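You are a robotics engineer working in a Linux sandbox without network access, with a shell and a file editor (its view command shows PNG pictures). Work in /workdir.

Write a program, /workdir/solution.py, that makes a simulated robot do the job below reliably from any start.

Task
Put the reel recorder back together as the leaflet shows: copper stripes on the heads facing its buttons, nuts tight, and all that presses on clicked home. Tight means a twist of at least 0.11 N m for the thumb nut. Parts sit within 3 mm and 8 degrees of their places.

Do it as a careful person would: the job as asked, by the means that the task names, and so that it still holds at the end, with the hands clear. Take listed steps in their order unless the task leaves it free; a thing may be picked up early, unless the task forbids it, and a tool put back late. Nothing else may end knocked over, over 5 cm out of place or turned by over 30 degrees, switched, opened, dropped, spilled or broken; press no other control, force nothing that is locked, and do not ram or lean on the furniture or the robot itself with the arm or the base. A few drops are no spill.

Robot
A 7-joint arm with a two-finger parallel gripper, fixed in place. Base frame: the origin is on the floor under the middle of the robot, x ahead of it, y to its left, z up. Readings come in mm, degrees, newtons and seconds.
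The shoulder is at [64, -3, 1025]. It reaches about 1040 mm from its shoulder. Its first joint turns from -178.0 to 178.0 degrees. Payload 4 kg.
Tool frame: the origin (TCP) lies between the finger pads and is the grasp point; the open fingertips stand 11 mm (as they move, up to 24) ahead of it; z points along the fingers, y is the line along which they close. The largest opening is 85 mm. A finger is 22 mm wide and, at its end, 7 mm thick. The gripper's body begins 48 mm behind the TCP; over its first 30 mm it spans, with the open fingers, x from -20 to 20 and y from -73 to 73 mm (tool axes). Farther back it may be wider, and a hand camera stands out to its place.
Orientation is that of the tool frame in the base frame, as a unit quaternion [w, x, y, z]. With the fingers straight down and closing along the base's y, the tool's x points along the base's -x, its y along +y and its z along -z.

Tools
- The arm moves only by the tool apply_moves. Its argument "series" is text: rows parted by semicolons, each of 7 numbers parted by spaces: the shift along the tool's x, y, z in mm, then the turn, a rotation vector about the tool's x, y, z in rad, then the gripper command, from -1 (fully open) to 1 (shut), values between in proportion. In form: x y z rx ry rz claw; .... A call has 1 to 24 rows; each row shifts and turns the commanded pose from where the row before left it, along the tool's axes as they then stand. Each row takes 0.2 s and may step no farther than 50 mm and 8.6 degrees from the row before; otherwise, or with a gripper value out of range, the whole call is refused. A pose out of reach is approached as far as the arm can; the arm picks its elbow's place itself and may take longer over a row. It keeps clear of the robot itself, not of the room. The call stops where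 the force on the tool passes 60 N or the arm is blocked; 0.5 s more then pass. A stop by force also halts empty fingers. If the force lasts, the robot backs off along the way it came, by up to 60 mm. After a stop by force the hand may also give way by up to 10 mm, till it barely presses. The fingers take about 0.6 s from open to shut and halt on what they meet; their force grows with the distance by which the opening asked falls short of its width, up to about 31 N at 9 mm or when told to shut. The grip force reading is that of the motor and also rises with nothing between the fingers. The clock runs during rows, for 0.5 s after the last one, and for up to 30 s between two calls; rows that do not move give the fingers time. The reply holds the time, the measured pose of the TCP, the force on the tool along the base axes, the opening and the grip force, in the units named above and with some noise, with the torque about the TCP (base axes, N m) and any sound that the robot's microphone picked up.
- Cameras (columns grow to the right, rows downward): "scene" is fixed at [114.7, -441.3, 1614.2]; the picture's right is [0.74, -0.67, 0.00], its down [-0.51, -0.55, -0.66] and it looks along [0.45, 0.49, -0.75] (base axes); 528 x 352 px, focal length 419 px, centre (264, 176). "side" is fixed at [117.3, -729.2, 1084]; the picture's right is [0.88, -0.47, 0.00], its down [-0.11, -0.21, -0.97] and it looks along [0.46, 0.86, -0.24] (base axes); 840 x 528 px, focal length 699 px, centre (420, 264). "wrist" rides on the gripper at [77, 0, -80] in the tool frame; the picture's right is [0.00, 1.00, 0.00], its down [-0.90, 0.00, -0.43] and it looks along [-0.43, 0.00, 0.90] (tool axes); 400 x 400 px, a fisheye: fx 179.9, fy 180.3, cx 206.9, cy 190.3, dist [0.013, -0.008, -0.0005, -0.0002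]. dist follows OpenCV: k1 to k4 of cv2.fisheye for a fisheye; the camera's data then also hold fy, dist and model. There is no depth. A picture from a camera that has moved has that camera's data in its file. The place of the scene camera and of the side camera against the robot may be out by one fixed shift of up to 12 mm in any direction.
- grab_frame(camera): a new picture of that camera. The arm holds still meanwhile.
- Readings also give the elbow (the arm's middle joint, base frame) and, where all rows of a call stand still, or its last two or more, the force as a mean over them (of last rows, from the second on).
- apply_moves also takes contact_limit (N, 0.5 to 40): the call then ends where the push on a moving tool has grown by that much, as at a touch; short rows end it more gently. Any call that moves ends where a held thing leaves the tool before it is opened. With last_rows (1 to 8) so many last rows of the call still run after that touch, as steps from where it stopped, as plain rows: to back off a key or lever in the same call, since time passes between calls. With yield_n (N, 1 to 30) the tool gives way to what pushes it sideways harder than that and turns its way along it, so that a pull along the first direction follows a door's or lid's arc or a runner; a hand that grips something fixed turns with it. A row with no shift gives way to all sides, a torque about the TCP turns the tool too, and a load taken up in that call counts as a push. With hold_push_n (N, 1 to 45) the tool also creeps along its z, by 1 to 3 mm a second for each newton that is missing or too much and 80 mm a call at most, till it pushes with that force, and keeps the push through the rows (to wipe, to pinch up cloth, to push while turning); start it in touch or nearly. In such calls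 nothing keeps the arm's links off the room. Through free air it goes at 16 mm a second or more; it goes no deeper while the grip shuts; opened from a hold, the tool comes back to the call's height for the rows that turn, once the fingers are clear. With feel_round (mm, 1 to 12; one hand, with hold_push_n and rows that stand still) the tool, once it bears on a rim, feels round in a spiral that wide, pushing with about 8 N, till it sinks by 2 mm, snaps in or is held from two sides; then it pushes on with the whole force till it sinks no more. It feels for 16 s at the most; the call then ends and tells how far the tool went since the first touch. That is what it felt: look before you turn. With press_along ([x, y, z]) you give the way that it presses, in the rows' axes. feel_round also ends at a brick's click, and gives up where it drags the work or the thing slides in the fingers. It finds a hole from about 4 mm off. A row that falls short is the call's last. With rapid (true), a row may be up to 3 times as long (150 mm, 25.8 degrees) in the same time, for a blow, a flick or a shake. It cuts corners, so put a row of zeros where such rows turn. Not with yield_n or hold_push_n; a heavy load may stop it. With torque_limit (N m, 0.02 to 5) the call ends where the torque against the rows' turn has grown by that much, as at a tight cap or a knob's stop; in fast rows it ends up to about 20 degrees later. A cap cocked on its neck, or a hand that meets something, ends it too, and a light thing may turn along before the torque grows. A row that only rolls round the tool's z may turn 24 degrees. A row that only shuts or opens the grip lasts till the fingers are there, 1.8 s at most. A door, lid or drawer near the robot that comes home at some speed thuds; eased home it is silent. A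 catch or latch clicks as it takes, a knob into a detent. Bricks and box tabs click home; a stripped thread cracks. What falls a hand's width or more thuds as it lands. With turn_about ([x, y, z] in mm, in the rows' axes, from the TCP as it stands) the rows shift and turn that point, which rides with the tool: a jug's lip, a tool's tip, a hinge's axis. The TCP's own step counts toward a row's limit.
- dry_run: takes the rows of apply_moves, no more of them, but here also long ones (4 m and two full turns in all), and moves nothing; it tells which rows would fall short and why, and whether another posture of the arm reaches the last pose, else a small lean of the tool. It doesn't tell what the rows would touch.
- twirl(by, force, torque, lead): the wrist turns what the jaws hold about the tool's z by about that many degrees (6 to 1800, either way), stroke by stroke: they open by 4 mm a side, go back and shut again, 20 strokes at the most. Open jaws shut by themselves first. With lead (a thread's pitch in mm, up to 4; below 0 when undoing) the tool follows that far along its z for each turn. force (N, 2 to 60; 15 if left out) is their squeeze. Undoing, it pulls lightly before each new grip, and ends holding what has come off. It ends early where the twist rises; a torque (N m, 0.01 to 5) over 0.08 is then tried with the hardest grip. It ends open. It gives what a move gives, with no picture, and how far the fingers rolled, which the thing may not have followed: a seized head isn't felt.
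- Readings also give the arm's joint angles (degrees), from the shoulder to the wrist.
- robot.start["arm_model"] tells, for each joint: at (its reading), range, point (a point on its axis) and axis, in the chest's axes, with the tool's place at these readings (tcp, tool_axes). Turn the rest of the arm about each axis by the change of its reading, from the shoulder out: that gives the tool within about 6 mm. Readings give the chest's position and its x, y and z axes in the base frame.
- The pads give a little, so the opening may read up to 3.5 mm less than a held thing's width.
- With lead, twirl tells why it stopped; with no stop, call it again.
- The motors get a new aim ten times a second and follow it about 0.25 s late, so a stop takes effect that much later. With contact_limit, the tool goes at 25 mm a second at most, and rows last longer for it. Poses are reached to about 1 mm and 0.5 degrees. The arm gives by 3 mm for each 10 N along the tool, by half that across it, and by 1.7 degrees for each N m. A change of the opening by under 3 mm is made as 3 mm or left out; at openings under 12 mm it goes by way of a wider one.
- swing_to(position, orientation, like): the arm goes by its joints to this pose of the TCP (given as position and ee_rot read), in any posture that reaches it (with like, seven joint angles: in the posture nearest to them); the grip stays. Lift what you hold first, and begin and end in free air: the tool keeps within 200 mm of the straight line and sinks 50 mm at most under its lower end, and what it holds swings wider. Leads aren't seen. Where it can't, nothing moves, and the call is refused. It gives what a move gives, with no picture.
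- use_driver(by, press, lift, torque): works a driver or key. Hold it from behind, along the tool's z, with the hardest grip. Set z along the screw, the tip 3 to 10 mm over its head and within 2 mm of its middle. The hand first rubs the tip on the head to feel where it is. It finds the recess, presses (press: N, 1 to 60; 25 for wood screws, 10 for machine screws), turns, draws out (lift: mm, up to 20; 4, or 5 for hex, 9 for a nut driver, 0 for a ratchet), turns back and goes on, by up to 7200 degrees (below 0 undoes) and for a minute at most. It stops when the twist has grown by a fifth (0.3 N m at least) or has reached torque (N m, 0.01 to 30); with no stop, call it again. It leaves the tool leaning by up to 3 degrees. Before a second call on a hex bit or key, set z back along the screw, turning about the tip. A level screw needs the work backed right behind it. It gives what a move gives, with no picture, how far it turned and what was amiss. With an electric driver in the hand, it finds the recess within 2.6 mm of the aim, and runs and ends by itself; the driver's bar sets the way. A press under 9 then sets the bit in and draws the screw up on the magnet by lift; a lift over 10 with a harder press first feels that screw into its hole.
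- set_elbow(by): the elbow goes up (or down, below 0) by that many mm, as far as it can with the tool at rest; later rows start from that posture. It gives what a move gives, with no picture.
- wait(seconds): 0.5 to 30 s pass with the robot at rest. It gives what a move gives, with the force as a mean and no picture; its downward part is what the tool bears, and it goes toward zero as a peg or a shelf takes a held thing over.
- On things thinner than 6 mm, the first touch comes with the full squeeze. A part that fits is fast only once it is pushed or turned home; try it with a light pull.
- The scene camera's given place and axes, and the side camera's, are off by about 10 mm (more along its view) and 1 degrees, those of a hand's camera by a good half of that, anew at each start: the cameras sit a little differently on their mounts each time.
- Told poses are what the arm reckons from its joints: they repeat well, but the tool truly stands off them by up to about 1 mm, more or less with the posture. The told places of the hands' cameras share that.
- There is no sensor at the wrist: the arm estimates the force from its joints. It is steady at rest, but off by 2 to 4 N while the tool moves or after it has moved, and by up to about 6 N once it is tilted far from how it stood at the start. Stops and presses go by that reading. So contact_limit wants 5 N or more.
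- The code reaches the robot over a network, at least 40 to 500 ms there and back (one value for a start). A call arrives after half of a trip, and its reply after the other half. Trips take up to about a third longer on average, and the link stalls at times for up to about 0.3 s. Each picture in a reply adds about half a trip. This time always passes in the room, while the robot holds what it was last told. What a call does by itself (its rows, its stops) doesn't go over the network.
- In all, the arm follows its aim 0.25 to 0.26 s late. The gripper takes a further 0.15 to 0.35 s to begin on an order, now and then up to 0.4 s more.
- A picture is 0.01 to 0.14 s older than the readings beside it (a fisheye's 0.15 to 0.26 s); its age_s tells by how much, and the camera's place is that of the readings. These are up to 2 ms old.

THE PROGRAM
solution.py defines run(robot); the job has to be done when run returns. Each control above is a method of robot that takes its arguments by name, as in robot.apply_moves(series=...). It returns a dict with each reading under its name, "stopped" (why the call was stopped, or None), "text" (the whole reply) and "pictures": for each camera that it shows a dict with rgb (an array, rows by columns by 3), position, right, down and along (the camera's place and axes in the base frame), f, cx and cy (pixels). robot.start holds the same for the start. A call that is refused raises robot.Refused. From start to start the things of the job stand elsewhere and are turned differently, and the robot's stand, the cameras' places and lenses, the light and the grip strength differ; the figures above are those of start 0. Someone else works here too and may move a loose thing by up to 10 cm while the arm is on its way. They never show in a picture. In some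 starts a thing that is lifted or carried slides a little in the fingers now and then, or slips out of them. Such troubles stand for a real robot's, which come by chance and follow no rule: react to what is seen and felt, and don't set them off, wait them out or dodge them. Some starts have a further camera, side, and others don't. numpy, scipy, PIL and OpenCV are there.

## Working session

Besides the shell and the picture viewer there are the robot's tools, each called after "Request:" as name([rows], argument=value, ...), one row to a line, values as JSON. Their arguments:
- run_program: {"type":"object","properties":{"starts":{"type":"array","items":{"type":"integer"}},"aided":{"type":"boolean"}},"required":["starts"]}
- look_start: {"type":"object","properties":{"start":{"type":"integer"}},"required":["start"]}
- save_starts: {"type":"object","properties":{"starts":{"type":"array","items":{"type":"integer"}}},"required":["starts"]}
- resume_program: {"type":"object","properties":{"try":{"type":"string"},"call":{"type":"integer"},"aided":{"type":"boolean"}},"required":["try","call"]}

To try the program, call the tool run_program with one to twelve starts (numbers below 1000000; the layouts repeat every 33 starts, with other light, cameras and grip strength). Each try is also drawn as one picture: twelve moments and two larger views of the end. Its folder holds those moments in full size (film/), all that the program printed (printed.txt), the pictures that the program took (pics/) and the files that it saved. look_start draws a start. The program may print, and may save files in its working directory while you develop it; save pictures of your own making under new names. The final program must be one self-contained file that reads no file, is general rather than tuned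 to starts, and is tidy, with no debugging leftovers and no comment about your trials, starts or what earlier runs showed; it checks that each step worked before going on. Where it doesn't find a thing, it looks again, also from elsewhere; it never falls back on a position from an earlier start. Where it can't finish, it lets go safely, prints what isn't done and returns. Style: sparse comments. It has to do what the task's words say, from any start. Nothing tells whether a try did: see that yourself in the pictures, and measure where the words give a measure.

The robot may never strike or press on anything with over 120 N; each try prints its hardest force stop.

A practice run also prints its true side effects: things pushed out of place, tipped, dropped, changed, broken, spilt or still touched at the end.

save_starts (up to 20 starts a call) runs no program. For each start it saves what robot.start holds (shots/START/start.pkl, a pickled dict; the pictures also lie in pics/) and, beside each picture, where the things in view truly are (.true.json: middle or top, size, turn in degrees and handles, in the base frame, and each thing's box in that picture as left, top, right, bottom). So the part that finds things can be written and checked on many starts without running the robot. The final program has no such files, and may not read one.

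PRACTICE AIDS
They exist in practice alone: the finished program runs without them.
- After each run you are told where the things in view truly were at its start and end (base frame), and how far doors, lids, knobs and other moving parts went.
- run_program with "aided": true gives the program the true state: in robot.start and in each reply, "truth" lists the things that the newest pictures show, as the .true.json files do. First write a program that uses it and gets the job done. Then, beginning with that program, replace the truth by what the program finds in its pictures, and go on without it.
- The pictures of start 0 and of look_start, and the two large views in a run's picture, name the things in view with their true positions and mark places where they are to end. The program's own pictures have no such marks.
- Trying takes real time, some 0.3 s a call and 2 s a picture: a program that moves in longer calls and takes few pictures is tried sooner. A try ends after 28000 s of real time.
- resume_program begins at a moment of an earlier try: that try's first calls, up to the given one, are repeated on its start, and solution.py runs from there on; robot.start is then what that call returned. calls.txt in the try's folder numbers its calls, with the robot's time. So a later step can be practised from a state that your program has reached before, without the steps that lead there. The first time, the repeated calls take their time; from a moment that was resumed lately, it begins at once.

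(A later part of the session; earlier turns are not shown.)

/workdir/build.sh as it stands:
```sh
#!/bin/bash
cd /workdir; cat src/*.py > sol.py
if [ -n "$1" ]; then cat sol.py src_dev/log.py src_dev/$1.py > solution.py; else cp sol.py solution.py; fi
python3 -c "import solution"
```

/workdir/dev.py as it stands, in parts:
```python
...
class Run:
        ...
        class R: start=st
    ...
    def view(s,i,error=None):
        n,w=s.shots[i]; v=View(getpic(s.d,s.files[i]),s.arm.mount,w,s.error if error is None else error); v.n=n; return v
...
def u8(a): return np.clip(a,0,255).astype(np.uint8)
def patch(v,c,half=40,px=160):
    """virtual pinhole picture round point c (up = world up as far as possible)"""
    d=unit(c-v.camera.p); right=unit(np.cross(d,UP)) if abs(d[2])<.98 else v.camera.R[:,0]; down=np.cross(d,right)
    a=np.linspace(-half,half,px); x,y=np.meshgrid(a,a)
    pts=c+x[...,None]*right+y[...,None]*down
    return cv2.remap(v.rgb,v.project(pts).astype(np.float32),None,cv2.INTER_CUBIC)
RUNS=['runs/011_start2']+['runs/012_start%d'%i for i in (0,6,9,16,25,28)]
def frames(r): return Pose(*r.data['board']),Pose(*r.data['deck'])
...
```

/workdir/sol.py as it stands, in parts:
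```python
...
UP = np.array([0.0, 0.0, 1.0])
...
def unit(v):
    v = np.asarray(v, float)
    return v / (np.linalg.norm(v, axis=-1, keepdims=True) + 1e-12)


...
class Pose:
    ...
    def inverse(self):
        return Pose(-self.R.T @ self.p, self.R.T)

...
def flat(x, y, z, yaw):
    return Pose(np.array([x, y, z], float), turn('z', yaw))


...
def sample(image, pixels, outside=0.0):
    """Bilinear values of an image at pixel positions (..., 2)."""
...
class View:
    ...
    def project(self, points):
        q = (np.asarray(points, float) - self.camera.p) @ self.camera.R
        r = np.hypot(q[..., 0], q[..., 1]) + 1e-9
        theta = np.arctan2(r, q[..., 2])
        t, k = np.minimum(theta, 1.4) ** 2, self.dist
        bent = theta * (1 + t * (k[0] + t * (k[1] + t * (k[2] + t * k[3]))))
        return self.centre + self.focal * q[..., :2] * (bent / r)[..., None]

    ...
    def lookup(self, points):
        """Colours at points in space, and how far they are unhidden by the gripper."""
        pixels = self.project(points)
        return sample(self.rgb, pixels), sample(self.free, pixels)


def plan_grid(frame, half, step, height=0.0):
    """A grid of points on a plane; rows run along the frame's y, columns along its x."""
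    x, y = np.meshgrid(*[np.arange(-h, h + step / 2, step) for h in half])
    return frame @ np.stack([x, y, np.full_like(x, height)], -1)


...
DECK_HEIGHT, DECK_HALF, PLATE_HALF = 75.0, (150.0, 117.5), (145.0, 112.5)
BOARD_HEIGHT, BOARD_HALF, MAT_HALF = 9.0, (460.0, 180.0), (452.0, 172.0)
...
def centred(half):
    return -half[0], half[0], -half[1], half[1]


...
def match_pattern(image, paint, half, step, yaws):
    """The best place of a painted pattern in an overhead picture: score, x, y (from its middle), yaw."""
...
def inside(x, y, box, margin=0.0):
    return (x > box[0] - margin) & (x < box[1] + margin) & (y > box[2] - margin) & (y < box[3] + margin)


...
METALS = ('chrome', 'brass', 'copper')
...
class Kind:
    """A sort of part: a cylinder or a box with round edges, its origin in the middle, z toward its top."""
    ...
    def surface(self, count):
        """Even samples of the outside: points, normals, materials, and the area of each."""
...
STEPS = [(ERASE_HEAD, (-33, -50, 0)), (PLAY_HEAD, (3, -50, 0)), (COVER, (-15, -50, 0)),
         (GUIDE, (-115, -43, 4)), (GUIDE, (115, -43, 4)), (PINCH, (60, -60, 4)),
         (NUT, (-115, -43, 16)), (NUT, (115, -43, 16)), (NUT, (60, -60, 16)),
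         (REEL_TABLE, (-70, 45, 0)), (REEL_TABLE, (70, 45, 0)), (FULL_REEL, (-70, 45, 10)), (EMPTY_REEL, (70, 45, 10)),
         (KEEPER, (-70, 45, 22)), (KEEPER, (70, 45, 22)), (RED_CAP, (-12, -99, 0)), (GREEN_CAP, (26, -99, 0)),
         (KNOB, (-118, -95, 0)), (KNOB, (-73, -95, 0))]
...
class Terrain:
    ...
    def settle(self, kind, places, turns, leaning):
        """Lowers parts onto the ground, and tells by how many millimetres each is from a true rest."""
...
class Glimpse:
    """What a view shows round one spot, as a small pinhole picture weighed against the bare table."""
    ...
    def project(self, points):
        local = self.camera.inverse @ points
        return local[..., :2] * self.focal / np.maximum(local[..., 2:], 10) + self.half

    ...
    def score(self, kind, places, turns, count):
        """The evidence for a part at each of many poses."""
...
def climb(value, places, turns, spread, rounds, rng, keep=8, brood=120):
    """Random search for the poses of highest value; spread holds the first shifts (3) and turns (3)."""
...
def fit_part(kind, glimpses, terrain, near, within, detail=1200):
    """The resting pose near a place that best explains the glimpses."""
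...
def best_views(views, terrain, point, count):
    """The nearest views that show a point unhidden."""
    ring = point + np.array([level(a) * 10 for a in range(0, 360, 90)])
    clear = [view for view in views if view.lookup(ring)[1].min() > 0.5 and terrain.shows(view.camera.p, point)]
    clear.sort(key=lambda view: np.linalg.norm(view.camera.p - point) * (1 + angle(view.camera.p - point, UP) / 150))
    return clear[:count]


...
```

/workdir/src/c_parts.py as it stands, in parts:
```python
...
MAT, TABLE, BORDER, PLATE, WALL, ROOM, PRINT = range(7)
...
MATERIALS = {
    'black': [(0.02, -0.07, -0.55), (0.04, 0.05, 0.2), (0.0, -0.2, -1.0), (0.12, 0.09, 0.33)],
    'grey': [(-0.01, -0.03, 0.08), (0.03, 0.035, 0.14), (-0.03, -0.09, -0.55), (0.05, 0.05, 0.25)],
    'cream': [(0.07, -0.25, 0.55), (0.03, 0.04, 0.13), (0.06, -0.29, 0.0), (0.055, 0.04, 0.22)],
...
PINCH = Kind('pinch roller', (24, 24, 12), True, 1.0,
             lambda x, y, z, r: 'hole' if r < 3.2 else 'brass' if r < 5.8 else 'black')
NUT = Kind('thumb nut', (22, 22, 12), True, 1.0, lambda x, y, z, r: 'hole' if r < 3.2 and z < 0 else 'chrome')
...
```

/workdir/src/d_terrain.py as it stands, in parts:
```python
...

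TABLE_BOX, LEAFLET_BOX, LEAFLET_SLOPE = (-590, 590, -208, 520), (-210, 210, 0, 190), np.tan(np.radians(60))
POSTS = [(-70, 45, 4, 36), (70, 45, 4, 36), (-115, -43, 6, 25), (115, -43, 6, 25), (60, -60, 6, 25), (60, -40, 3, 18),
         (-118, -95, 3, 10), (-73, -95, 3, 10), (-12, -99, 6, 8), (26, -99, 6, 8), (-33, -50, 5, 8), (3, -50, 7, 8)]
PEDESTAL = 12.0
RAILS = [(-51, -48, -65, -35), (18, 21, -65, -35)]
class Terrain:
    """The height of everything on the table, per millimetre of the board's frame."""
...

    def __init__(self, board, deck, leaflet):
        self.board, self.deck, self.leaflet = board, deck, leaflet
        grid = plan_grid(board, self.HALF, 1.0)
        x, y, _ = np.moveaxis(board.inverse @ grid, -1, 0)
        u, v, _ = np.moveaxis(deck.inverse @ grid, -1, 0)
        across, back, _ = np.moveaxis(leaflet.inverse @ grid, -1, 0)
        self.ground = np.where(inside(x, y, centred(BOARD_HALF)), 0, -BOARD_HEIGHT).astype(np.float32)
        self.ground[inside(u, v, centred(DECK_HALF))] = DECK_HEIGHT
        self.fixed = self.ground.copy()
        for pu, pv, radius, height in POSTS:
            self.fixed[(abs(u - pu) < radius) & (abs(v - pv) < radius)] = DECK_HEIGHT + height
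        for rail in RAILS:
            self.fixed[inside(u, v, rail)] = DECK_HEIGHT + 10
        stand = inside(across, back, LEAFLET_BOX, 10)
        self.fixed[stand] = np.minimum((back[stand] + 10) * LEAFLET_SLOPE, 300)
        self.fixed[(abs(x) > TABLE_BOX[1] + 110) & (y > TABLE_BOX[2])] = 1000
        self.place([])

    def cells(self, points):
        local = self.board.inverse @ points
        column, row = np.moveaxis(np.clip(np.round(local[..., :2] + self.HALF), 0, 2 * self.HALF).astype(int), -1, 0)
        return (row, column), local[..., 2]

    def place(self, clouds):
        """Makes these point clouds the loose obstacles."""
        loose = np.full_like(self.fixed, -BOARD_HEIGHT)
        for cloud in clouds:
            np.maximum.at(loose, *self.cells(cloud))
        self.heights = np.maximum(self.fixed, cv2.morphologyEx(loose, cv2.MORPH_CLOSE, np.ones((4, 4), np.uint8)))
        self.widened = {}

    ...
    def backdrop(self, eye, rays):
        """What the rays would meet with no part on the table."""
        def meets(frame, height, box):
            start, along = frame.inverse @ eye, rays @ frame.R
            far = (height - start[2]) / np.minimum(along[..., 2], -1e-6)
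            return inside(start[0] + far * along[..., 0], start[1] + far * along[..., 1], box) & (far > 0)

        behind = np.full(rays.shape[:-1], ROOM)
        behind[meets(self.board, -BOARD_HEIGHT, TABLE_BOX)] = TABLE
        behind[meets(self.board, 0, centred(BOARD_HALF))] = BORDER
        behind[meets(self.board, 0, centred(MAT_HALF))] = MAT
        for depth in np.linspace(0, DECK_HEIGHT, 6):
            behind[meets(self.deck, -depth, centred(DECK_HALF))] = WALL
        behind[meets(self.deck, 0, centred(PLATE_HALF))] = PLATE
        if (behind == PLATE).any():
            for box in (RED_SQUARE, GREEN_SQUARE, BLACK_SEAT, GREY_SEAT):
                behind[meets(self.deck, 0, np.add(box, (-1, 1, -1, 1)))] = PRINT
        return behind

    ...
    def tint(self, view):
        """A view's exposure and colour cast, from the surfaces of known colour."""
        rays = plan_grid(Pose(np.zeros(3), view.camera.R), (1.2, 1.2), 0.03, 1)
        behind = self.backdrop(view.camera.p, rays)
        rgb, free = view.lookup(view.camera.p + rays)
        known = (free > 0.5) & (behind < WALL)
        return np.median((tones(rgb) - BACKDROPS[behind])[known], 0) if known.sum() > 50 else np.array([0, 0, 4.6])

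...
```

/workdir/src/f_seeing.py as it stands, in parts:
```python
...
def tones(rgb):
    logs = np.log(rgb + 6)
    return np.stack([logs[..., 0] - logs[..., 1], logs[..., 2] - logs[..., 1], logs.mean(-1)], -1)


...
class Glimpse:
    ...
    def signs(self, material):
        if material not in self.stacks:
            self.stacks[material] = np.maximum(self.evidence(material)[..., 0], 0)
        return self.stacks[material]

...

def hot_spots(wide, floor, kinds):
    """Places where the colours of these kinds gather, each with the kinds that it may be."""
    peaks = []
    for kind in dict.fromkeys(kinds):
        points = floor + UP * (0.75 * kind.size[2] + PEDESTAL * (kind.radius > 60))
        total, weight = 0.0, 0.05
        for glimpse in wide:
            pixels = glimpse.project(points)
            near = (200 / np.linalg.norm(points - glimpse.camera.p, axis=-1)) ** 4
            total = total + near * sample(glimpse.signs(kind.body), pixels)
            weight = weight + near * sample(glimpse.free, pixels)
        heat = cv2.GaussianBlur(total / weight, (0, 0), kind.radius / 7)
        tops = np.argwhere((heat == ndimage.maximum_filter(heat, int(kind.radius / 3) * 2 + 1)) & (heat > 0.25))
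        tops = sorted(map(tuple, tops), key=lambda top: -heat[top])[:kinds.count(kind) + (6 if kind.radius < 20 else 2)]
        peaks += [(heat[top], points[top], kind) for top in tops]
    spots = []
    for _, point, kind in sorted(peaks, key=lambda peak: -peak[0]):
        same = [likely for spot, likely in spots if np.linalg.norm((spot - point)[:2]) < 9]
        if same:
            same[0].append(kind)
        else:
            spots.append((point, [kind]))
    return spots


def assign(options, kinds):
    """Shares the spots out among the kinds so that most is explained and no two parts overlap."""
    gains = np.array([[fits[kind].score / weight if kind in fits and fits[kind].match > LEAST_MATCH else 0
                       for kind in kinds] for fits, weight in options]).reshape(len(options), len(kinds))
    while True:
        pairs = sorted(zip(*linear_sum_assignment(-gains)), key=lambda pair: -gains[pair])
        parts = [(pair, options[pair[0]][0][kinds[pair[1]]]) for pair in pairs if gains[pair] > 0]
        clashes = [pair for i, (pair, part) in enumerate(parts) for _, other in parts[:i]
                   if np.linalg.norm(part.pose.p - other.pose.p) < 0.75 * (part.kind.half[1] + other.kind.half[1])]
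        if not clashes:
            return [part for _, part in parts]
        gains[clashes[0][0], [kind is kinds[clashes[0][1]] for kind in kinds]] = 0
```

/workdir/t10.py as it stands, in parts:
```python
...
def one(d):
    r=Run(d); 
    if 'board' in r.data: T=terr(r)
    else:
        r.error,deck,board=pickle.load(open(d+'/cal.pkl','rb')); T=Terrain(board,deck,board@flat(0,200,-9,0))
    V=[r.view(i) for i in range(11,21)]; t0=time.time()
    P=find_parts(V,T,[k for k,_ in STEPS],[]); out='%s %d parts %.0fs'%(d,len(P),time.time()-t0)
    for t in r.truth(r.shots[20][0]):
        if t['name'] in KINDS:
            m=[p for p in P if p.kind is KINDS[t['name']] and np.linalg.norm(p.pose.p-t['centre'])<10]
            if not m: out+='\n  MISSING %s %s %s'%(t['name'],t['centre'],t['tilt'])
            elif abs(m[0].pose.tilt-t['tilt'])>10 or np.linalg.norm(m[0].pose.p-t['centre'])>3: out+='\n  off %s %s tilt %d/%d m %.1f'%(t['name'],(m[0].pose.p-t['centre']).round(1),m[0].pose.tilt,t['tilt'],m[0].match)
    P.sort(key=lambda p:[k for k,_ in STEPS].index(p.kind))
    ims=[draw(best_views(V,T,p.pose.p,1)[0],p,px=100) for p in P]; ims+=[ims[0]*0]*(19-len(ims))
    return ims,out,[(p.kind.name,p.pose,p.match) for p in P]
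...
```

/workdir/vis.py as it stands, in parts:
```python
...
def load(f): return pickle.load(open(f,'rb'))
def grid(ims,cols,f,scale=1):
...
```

View /workdir/v/a.png

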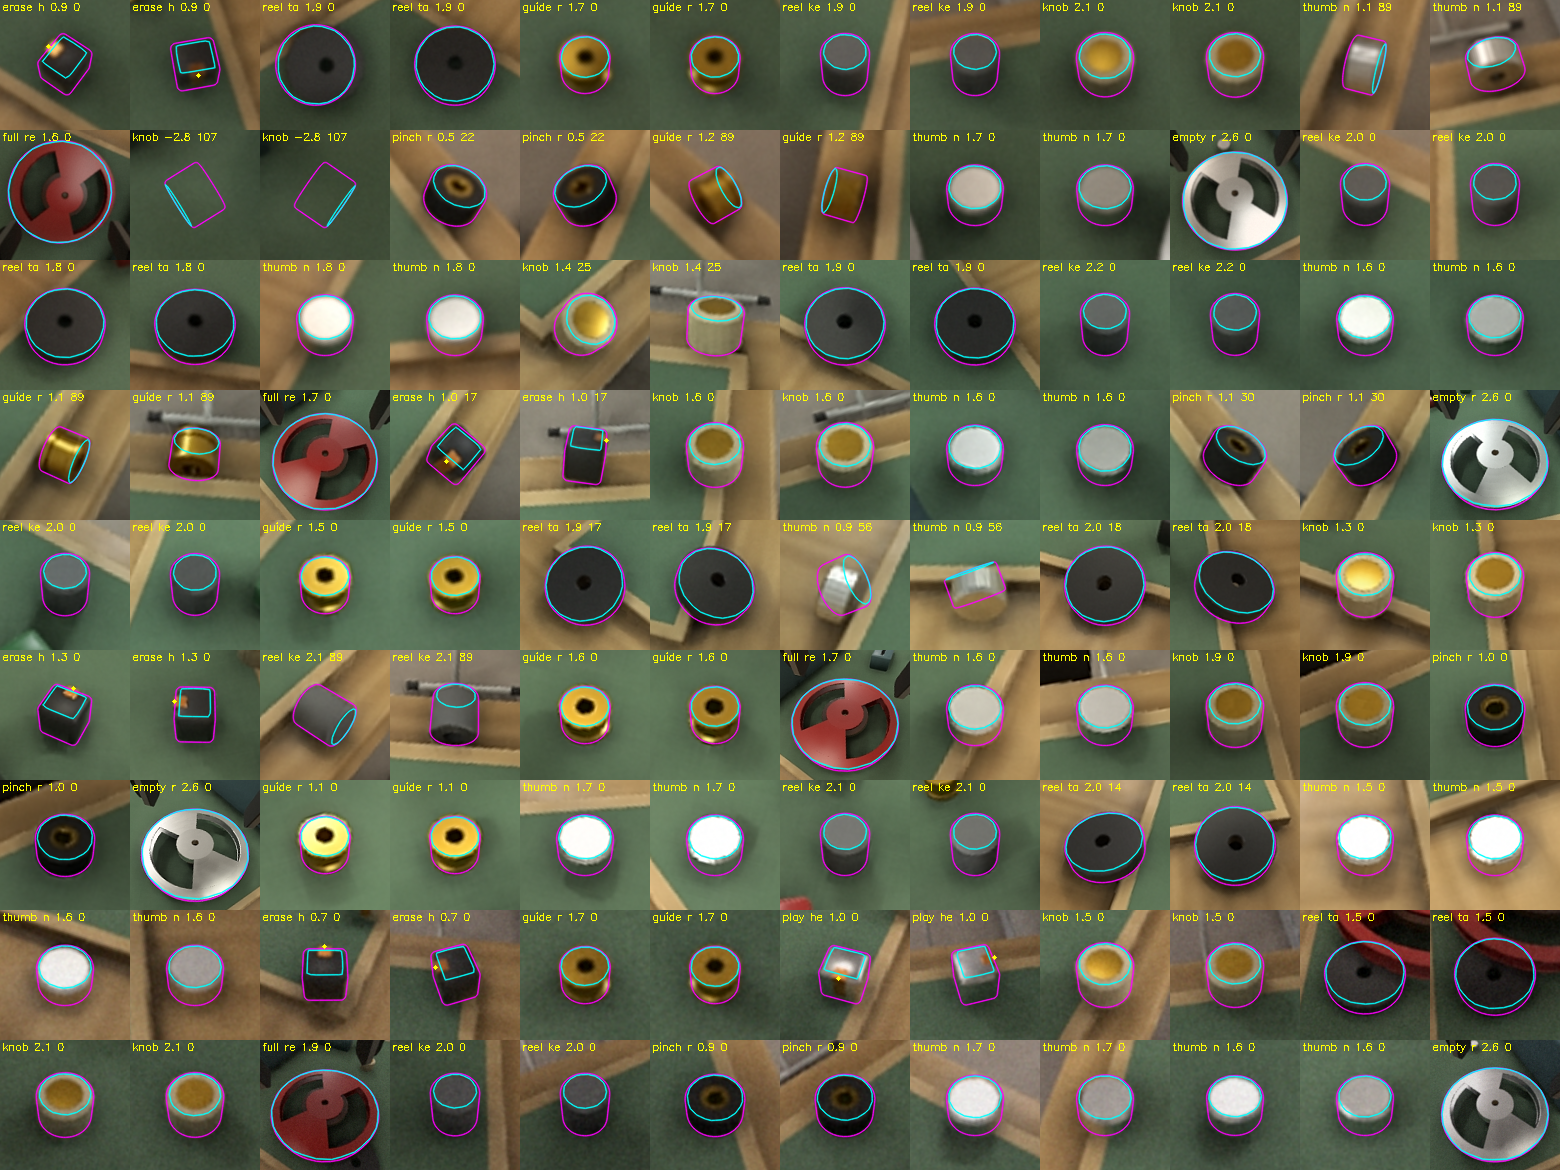

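```bash
cd /workdir && export OMP_NUM_THREADS=1; sed -i 's/draw(best_views(V,T,p.pose.p,1)\[0\],p,px=100)/draw((best_views(V,T,p.pose.p,1) or [min(V,key=lambda v:np.linalg.norm(v.camera.p-p.pose.p))])[0],p,px=100)/' t10.py; python3 t10.py 0123456789
```

```text
runs/011_start2 19 parts 9s
  MISSING pinch roller [451.0, -25.0, 751.0] 26
  MISSING control knob [564.0, 471.0, 757.0] 0
  MISSING control knob [529.0, 311.0, 757.0] 0
  MISSING thumb nut [449.0, 419.0, 751.0] 90
  MISSING thumb nut [574.0, -331.0, 755.0] 0
  MISSING thumb nut [646.0, -116.0, 755.0] 0
runs/012_start0 16 parts 7s
  MISSING pinch roller [353.0, -21.0, 751.0] 36
  MISSING control knob [350.0, 594.0, 753.0] 28
  MISSING control knob [365.0, 237.0, 757.0] 0
  MISSING thumb nut [529.0, -319.0, 751.0] 85
  MISSING thumb nut [416.0, 8.0, 755.0] 0
  off erase head [-1.3  1.  -3.9] tilt 0/28 m 1.4
runs/012_start6 19 parts 10s
  MISSING pinch roller [234.0, 59.0, 755.0] 0
  MISSING reel keeper [204.0, 362.0, 750.0] 87
  MISSING control knob [371.0, 466.0, 757.0] 0
  MISSING control knob [236.0, 125.0, 757.0] 0
  MISSING thumb nut [220.0, 214.0, 755.0] 0
  MISSING thumb nut [242.0, -388.0, 755.0] 0
  MISSING thumb nut [367.0, -473.0, 746.0] 0
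runs/012_start9 18 parts 8s
  MISSING empty tape reel [635.0, -205.0, 767.0] 0
  MISSING pinch roller [374.0, 105.0, 755.0] 0
  MISSING reel keeper [383.0, 216.0, 759.0] 0
  MISSING control knob [362.0, 369.0, 757.0] 0
  MISSING thumb nut [478.0, 529.0, 746.0] 0
  MISSING thumb nut [473.0, -195.0, 755.0] 0
  MISSING thumb nut [365.0, -125.0, 755.0] 0
  MISSING play head [376.0, 438.0, 759.0] 0
runs/012_start16 16 parts 7s
  MISSING pinch roller [361.0, -244.0, 755.0] 0
  MISSING control knob [317.0, 343.0, 757.0] 0
  MISSING control knob [439.0, 555.0, 757.0] 0
runs/012_start25 19 parts 11s
  MISSING pinch roller [494.0, -178.0, 755.0] 0
  MISSING reel keeper [297.0, 527.0, 750.0] 0
runs/012_start28 17 parts 8s
  MISSING guide roller [370.0, 144.0, 755.0] 0
  MISSING pinch roller [368.0, 64.0, 755.0] 0
  MISSING control knob [327.0, 363.0, 757.0] 0
  MISSING thumb nut [434.0, 532.0, 751.0] 40
  MISSING erase head [361.0, 8.0, 759.0] 0
runs/009_start5 18 parts 10s
  MISSING reel table [486.0, 303.0, 754.0] 0
  MISSING pinch roller [383.0, -301.0, 755.0] 0
  MISSING reel keeper [196.0, 365.0, 750.0] 0
  MISSING control knob [331.0, 371.0, 757.0] 0
  MISSING control knob [200.0, 130.0, 753.0] 28
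  MISSING thumb nut [418.0, 475.0, 746.0] 0
  MISSING thumb nut [220.0, -236.0, 755.0] 0
  MISSING thumb nut [306.0, -410.0, 755.0] 0
  MISSING erase head [291.0, 430.0, 759.0] 0
runs/009_start14 17 parts 8s
  MISSING pinch roller [437.0, -267.0, 755.0] 0
  MISSING reel keeper [380.0, 578.0, 759.0] 0
  MISSING control knob [375.0, 531.0, 757.0] 0
  MISSING control knob [410.0, 624.0, 757.0] 0
runs/009_start24 17 parts 8s
  MISSING pinch roller [228.0, -172.0, 755.0] 0
  MISSING control knob [369.0, -24.0, 757.0] 0
  MISSING control knob [506.0, 92.0, 757.0] 0
```

View /workdir/v/a.png

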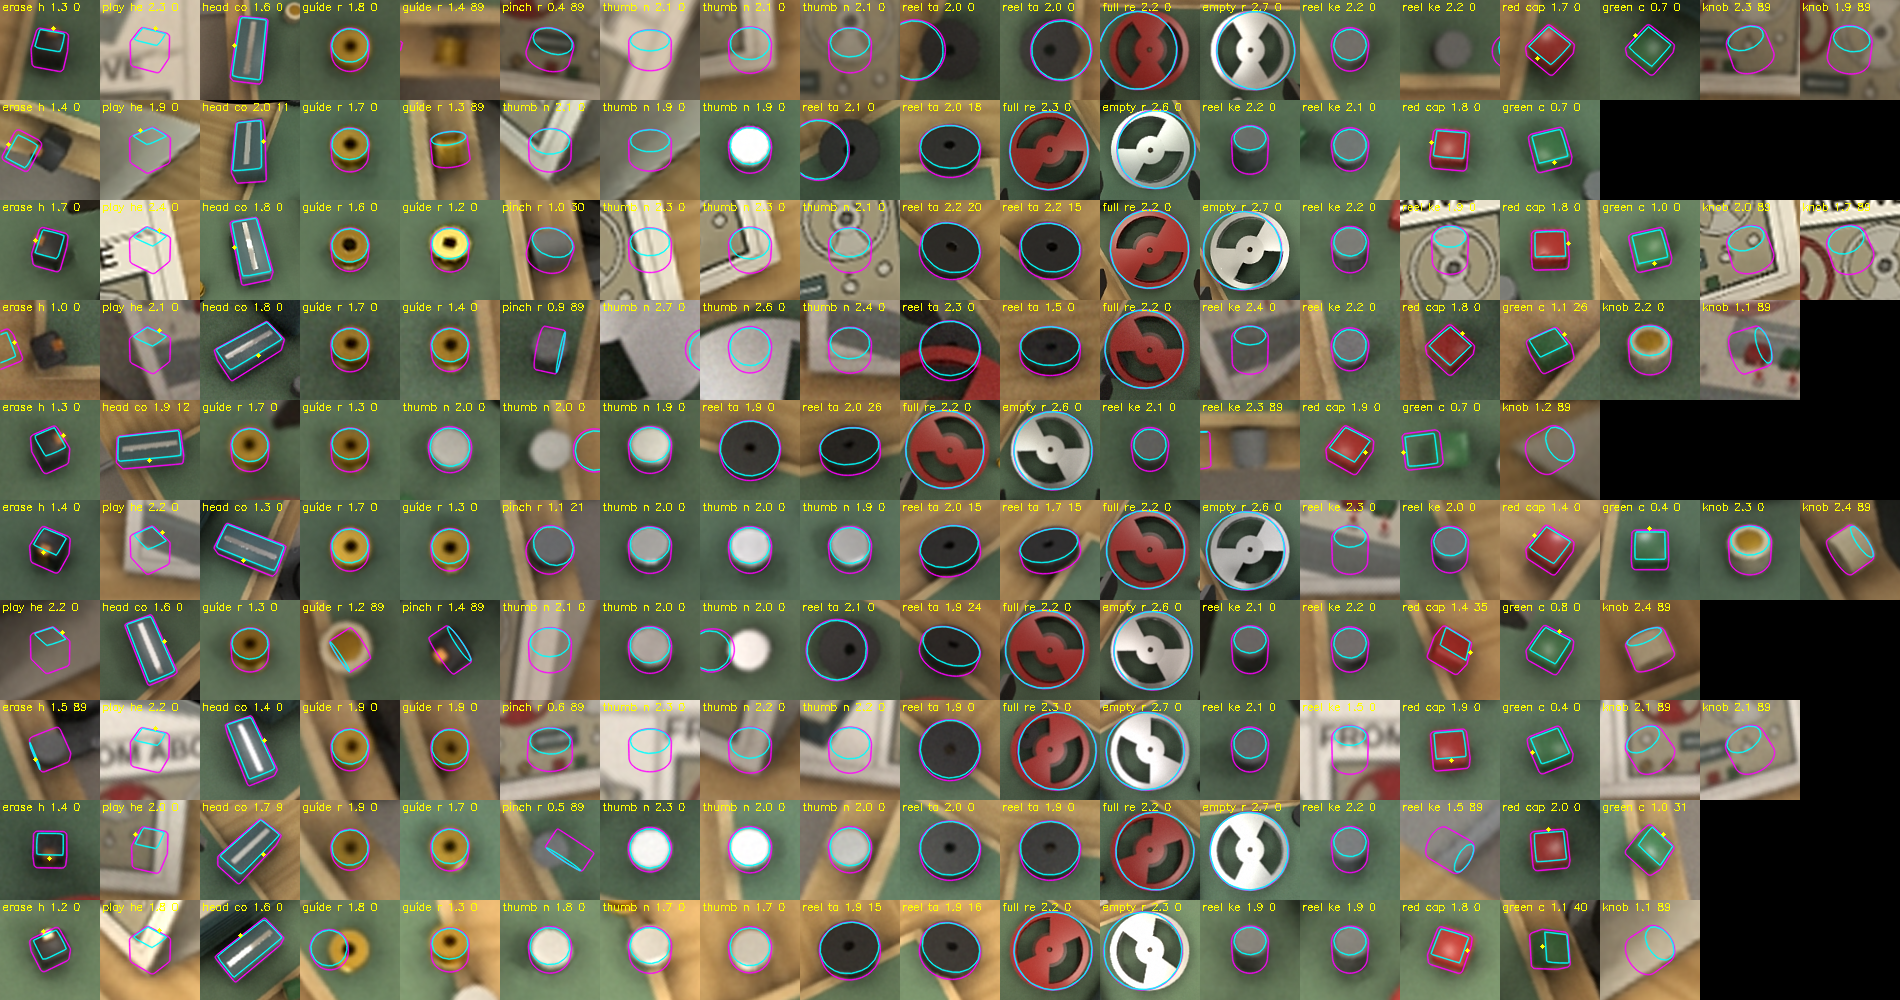

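```bash
cd /workdir && export OMP_NUM_THREADS=1; sed -i 's/right=unit(np.cross(d,UP)) if abs(d\[2\])<.98 else v.camera.R\[:,0\]/right=unit(np.cross(d,UP))/' dev.py; cat >> dev.py <<'E'
ALL=RUNS+['runs/009_start%d'%i for i in (5,14,24)]
def load_run(d):
    r=Run(d)
    if 'board' in r.data: board,deck=frames(r)
    else: r.error,deck,board=pickle.load(open(d+'/cal.pkl','rb'))
    return r,board,deck
E
cat > t11.py <<'E'
from dev import *
ims=[]
for d in [ALL[i] for i in (0,1,2,4,8,9)]:
    r,board,deck=load_run(d)
    for i in (0,17,19):
        v=r.view(i); g=plan_grid(board@flat(0,300,-9,0),(330,150),1.5)[::-1]
        im=u8(cv2.remap(v.rgb,v.project(g).astype(np.float32),None,cv2.INTER_CUBIC)).copy()
        for x in (-200,0,200):
            for y in (200,250,300,400): cv2.circle(im,(int((x+330)/1.5),int((450-y)/1.5)),2,(0,0,255),-1)
        ims.append(im)
grid(ims,3,'v/a.png')
E
python3 t11.py
```

```text
(no output)
```

View /workdir/v/a.png

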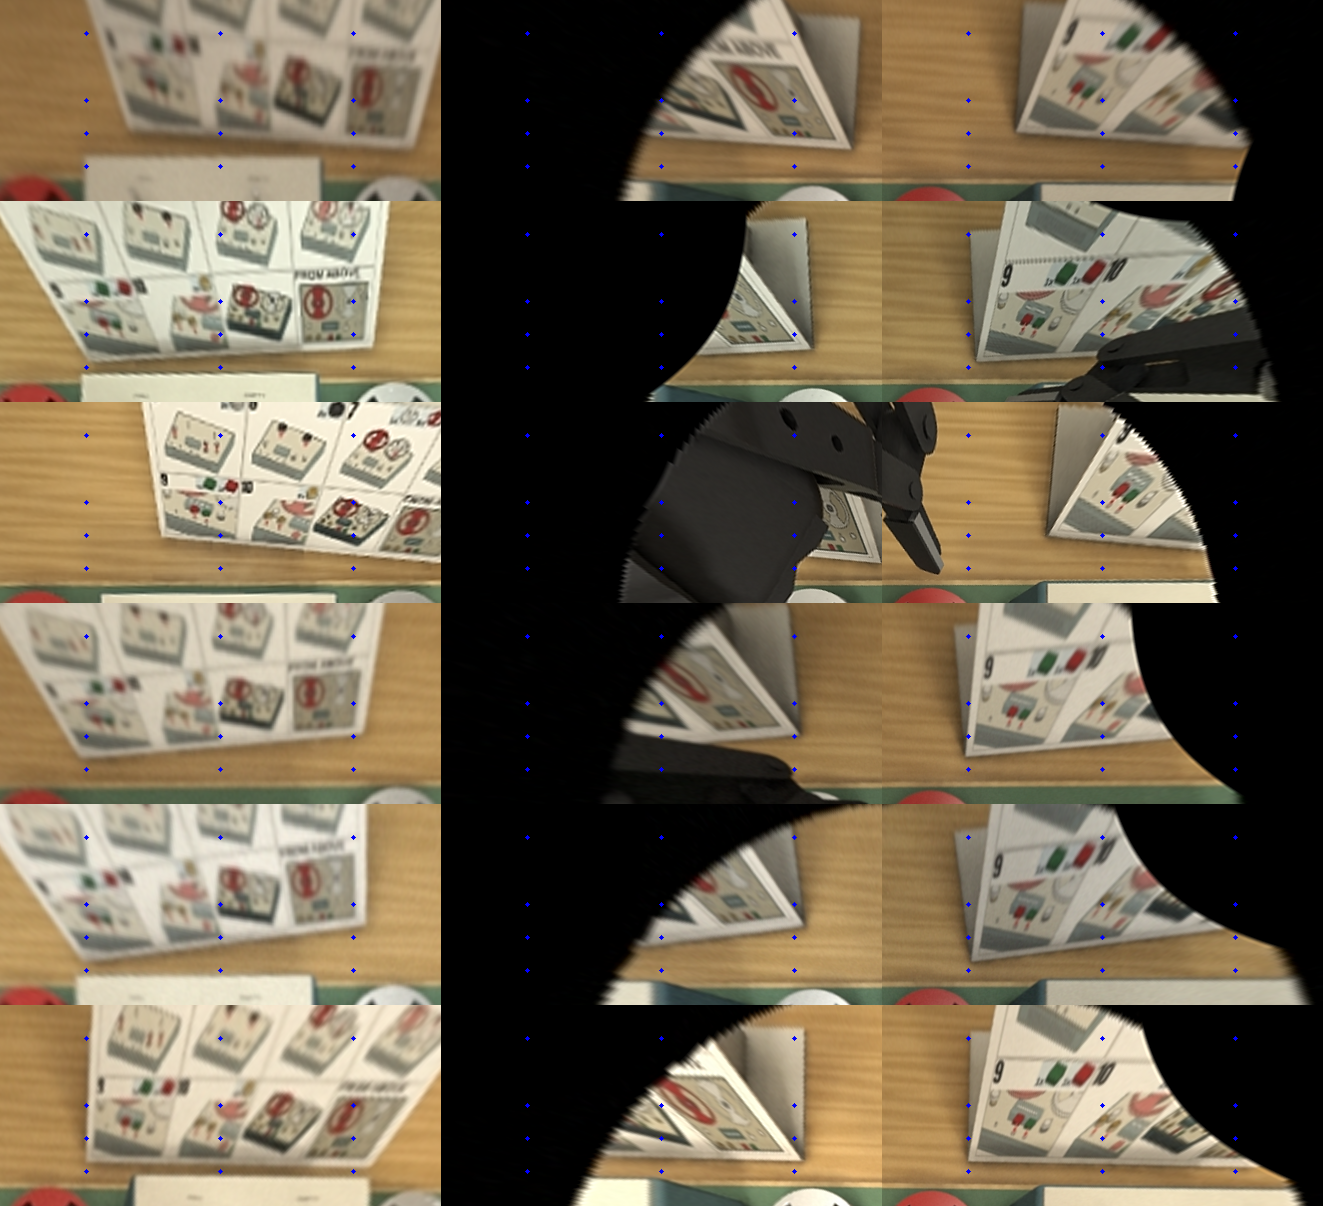

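```bash
cd /workdir && export OMP_NUM_THREADS=1; python3 - <<'E'
s=open('src/d_terrain.py').read()
s=s.replace("(-590, 590, -208, 520), (-210, 210, 0, 190), np.tan","(-590, 590, -208, 520), (-213, 213, 0, 195), np.tan")
a=s.index("    def __init__(self, board, deck, leaflet):"); b=s.index("    def cells(")
s=s[:a]+'''    def __init__(self, board, deck, leaflet=None):
        self.board, self.deck, self.leaflet = board, deck, leaflet
        grid = plan_grid(board, self.HALF, 1.0)
        x, y, _ = np.moveaxis(board.inverse @ grid, -1, 0)
        u, v, _ = np.moveaxis(deck.inverse @ grid, -1, 0)
        self.ground = np.where(inside(x, y, centred(BOARD_HALF)), 0, -BOARD_HEIGHT).astype(np.float32)
        self.ground[inside(u, v, centred(DECK_HALF))] = DECK_HEIGHT
        self.fixed = self.ground.copy()
        for pu, pv, radius, height in POSTS:
            self.fixed[(abs(u - pu) < radius) & (abs(v - pv) < radius)] = DECK_HEIGHT + height
        for rail in RAILS:
            self.fixed[inside(u, v, rail)] = DECK_HEIGHT + 10
        if leaflet:
            across, back, _ = np.moveaxis(leaflet.inverse @ grid, -1, 0)
            stand = inside(across, back, LEAFLET_BOX, 8)
            self.fixed[stand] = (back[stand] + 8) * LEAFLET_SLOPE
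        self.fixed[(abs(x) > TABLE_BOX[1] + 110) & (y > TABLE_BOX[2])] = 1000
        self.place([])

'''+s[b:]
s=s.replace('''        behind[meets(self.board, 0, centred(BOARD_HALF))] = BORDER
''','''        for height in range(0, 200 if self.leaflet else 0, 12):
            behind[meets(self.leaflet, height, np.add(LEAFLET_BOX, (-12, 12, height / LEAFLET_SLOPE - 8, 10)))] = PRINT
        behind[meets(self.board, 0, centred(BOARD_HALF))] = BORDER
''')
s+='''

def paint_leaflet(x, y):
    foot = inside(x, y, (*LEAFLET_BOX[:2], 0, 45))
    return np.where(foot, 1.0, -1.0 * inside(x, y, (LEAFLET_BOX[0] - 30, LEAFLET_BOX[1] + 30, -30, 45)))


def spot_leaflet(views, terrain):
    """The frame of the leaflet's lower edge: where no view sees bare table behind the board."""
    frame = terrain.board @ flat(0, 250, -BOARD_HEIGHT, 0)
    grid = plan_grid(frame, (540, 345), 3)
    wood = np.full(grid.shape[:2], np.nan)
    for view in views:
        rgb, free = view.lookup(grid)
        blue = (tones(rgb) - terrain.tint(view))[..., 1]
        seen = (free > 0.5) & (terrain.backdrop(view.camera.p, grid - view.camera.p) == TABLE)
        wood = np.fmax(wood, np.where(seen, np.clip((-0.28 - blue) * 12, -1, 1), np.nan))
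    _, x, y, yaw = match_pattern(np.nan_to_num(-wood).astype(np.float32), paint_leaflet, 255, 3, np.arange(-20, 21.0))
    return frame @ flat(x, y, 0, yaw)
'''
open('src/d_terrain.py','w').write(s)
s=open('src/f_seeing.py').read()
a=s.index("def hot_spots("); b=s.index("def assign(")
s=s[:a]+'''def hot_spots(wide, floor, kinds):
    """Places where the colours of these kinds gather, each with the kinds that it may be."""
    heats, peaks = {}, []
    for kind in dict.fromkeys(kinds):
        points = floor + UP * (0.75 * kind.size[2] + PEDESTAL * (kind.radius > 60))
        total, weight = 0.0, 0.05
        for glimpse in wide:
            pixels = glimpse.project(points)
            near = (200 / np.linalg.norm(points - glimpse.camera.p, axis=-1)) ** 4
            total = total + near * sample(glimpse.signs(kind.body), pixels)
            weight = weight + near * sample(glimpse.free, pixels)
        heat = cv2.GaussianBlur(total / weight, (0, 0), kind.radius / 6)
        heats[kind] = ndimage.maximum_filter(heat, int(kind.radius / 4) * 2 + 1)
        peaks += [(heat[top], top, points[top]) for top in map(tuple, np.argwhere((heat == heats[kind]) & (heat > 0.3)))]
    spots = []
    for _, top, point in sorted(peaks, key=lambda peak: -peak[0]):
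        if all(np.linalg.norm((spot - point)[:2]) > 10 for spot, _ in spots):
            spots.append((point, [kind for kind in heats if heats[kind][top] > 0.2]))
    return spots[:2 * len(kinds) + 6]


'''+s[b:]
open('src/f_seeing.py','w').write(s)
s=open('src/c_parts.py').read()
s=s.replace("""    'grey': [""","""    'rubber': [(0.03, -0.1, -0.78), (0.06, 0.09, 0.2), (-0.03, -0.18, -1.25), (0.11, 0.1, 0.36)],
    'grey': [""").replace("if r < 5.8 else 'black'","if r < 5.8 else 'rubber'").replace("'black': [(0.02, -0.07, -0.55), (0.04, 0.05, 0.2), (0.0, -0.2, -1.0)","'black': [(0.02, -0.06, -0.48), (0.04, 0.045, 0.18), (0.0, -0.2, -0.9)")
open('src/c_parts.py','w').write(s)
s=open('t10.py').read()
a=s.index("    r=Run(d)"); b=s.index("    V=[r.view")
s=s[:a]+"    r,board,deck=load_run(d); L=spot_leaflet([r.view(i) for i in range(11)],Terrain(board,deck)); T=Terrain(board,deck,L); q=board.inverse@L; d=d+' leaflet %s %d'%(q.p[:2].round(),q.yaw)\n"+s[b:]
open('t10.py','w').write(s)
E
./build.sh;  python3 t10.py 0123456789
```

```text
runs/011_start2 leaflet [ 75. 241.] -4 19 parts 27s
  off pinch roller [3.5 0.4 1.1] tilt 89/26 m 0.4
  MISSING thumb nut [449.0, 419.0, 751.0] 90
runs/012_start0 leaflet [ 15. 220.] 3 19 parts 20s
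  off erase head [-1.4  1.  -3.9] tilt 0/28 m 1.4
runs/012_start6 leaflet [126. 229.] -4 19 parts 18s
runs/012_start9 leaflet [-48. 223.] -5 19 parts 24s
runs/012_start16 leaflet [  0. 238.] 5 19 parts 23s
runs/012_start25 leaflet [-48. 262.] -10 19 parts 22s
runs/012_start28 leaflet [ 12. 253.] -10 18 parts 24s
  MISSING guide roller [370.0, 144.0, 755.0] 0
  MISSING thumb nut [434.0, 532.0, 751.0] 40
runs/009_start5 leaflet [141. 220.] -1 19 parts 23s
  MISSING reel table [486.0, 303.0, 754.0] 0
  MISSING erase head [291.0, 430.0, 759.0] 0
runs/009_start14 leaflet [  6. 241.] 6 19 parts 22s
runs/009_start24 leaflet [  9. 217.] -1 19 parts 19s
```

View /workdir/v/a.png

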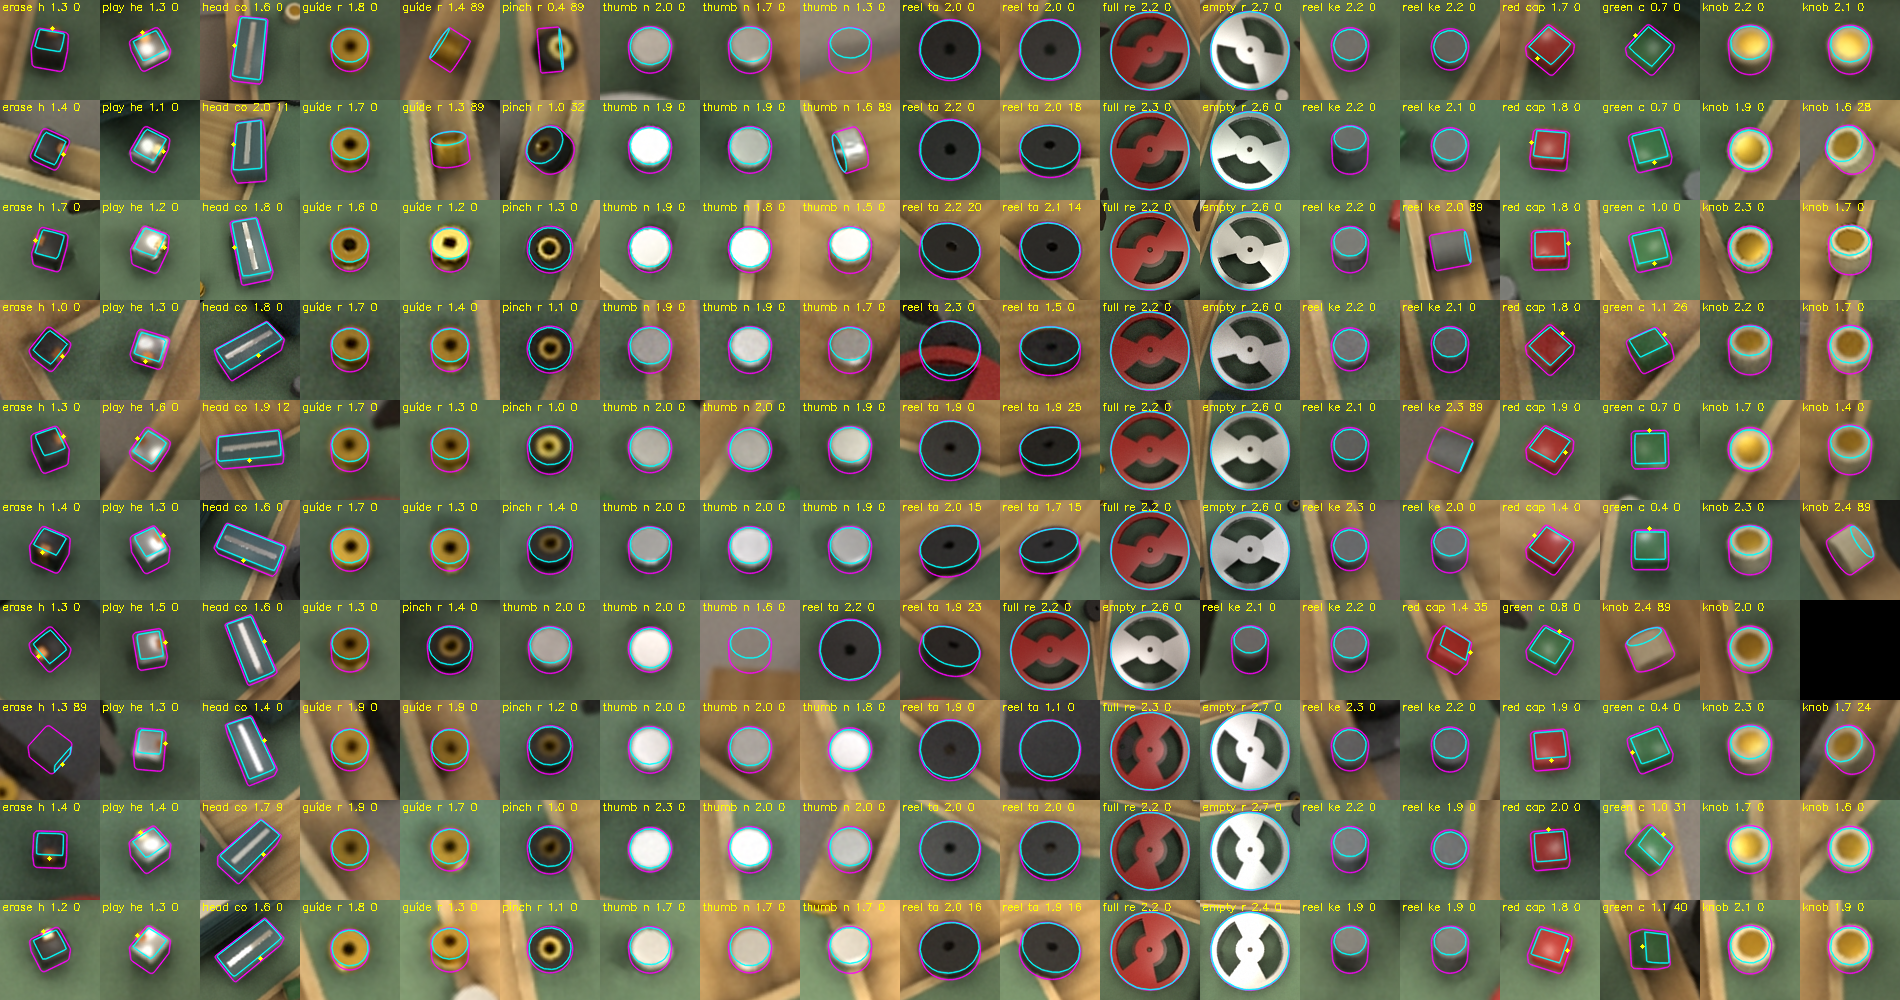

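```bash
cd /workdir && export OMP_NUM_THREADS=1; cat > t12.py <<'E'
from dev import *
from multiprocessing import Pool
SV=pickle.load(open('surv.pkl','rb')); BY={k.name:k for k,_ in STEPS}
def one(i):
    r,board,deck=load_run(ALL[i]); V=[r.view(j) for j in range(len(r.shots))]; T=Terrain(board,deck); S={}
    # table extent
    fr=board@flat(0,0,-9,0); g=plan_grid(fr,(750,300),2); tot=0;w=0
    for v in V[:21]:
        rgb,free=v.lookup(g); t=tones(rgb)-T.tint(v); k=free*(200/np.linalg.norm(g-v.camera.p,axis=-1))**4; tot=tot+k*(t[...,0]-t[...,1]>.42); w=w+k
    wood=tot/(w+1e-9); px=np.median(wood[60:240],0); py=np.median(wood[:,200:550],1); xs=np.arange(-750,751,2); ys=np.arange(-300,301,2)
    print(ALL[i],xs[px>.5][[0,-1]],ys[py>.5][0],flush=True)
    dims={}
    for name,pose,m in SV[i]:
        k=BY[name]
        if name not in ('head cover','red cap','green cap','play head','erase head') or m<.39: continue
        B=best_views(V[11:],T,pose.p,4)
        if not B: continue
        G=[Glimpse(v,T,pose.p,k.radius+16) for v in B]
        p=fit_part(k,G,T,pose.p,3); pose=p.pose; pts,nrm,mat,area=k.surface(1500)
        for v,g in zip(B,G):
            P=pose@pts; N=nrm@pose.R.T; e_=unit(v.camera.p-pose.p); f=N@e_; px=g.project(P); col=sample(g.colour.astype(np.float32),px)
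            lit=np.clip(np.where(np.isin(mat,METALS),2*(2*f*N[:,2]-e_[2])+.3,1.3*N[:,2]-.1),0,1)
            lab=np.zeros(g.free.shape,np.uint8); cv2.fillConvexPoly(lab,cv2.convexHull(np.round(px).astype(np.int32)),1)
            inner=sample(cv2.distanceTransform(lab,cv2.DIST_L2,3),px)>2
            for mname in set(mat):
                for j,sel in enumerate((lit>.75,lit<.25)):
                    ok=(mat==mname)&sel&(f>.25)&inner&(sample(g.free,px)>.9); S.setdefault((mname,name,j),[]).append(col[ok])
        if p.pose.tilt<1:
            best=[]
            for ax in range(3):
                sc=[]
                for dd in range(-4,5):
                    size=list(k.size); size[ax]+=dd; k2=Kind('x',tuple(size),False,k.edge,k.paint)
                    def value(P,R):
                        T.settle(k2,P,R,False); return sum(g.score(k2,P,R,1200) for g in G)
                    sc.append(climb(value,pose.p[None].copy(),pose.R[None],np.array([.7,.7,0,0,0,2]),4,np.random.default_rng(0),3,25)[0])
                best.append(k.size[ax]+np.argmax(sc)-4)
            dims[name]=best
    return S,dims
if __name__=='__main__':
    with Pool(2) as P: R=P.map(one,range(10),1)
    S={};D={}
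    for s,d in R:
        for k,v in s.items(): S.setdefault(k,[]).extend(v)
        for k,v in d.items(): D.setdefault(k,[]).append(v)
    for key in sorted(S):
        X=np.vstack(S[key])
        if len(X)>30: lo,md,hi=np.percentile(X,[16,50,84],axis=0); print('%-8s %-16s %s n=%5d'%(key[0],key[1],'lit  ' if key[2]==0 else 'unlit',len(X)),md,(hi-lo)/2)
    for k,v in D.items(): print(k,np.mean(v,0),np.std(v,0))
E
python3 t12.py
```

```text
runs/012_start0 [-598  598] -204
runs/011_start2 [-578  620] -208
runs/012_start6 [-588  606] -208
runs/012_start9 [-596  598] -204
runs/012_start16 [-596  598] -204
runs/012_start25 [-596  598] -204
runs/012_start28 [-582  614] -204
runs/009_start5 [-596  598] -204
runs/009_start14 [-618  576] -208
runs/009_start24 [-606  590] -208
black    erase head       lit   n= 7331 [ 0.01 -0.06 -0.49] [0.04 0.06 0.17]
black    erase head       unlit n= 7469 [-0.07 -0.18 -0.89] [0.11 0.07 0.31]
chrome   play head        lit   n= 7233 [ 0.01 -0.06  0.47] [0.02 0.03 0.24]
chrome   play head        unlit n= 8058 [-0.16 -0.24 -0.32] [0.13 0.06 0.23]
copper   erase head       lit   n=  771 [ 0.37 -0.49 -0.03] [0.11 0.21 0.27]
copper   erase head       unlit n=  527 [ 0.21 -0.53 -0.66] [0.2  0.19 0.21]
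copper   play head        lit   n=  893 [ 0.24 -0.32  0.34] [0.15 0.23 0.33]
copper   play head        unlit n=  656 [ 0.11 -0.51 -0.6 ] [0.18 0.17 0.22]
green    green cap        lit   n=10972 [-0.42 -0.41 -0.18] [0.08 0.05 0.12]
green    green cap        unlit n= 4207 [-0.41 -0.44 -0.67] [0.12 0.08 0.27]
red      red cap          lit   n=10702 [ 0.91 -0.11 -0.21] [0.17 0.04 0.15]
red      red cap          unlit n= 4803 [ 0.66 -0.23 -0.61] [0.3  0.06 0.27]
stripe   head cover       lit   n= 1692 [-0.   -0.05  0.59] [0.04 0.02 0.26]
teal     head cover       lit   n=10350 [-0.2  -0.    0.07] [0.05 0.02 0.15]
teal     head cover       unlit n= 6025 [-0.24 -0.06 -0.44] [0.08 0.07 0.24]
erase head [17.   15.56 17.89] [0.47 0.5  0.87]
play head [18.7 17.2 19.9] [0.78 0.6  0.83]
head cover [76.43 33.71 25.  ] [1.4  0.7  1.07]
red cap [22.11 22.44 15.  ] [0.57 0.83 1.33]
green cap [19.86 20.   11.  ] [0.83 0.76 0.76]
```

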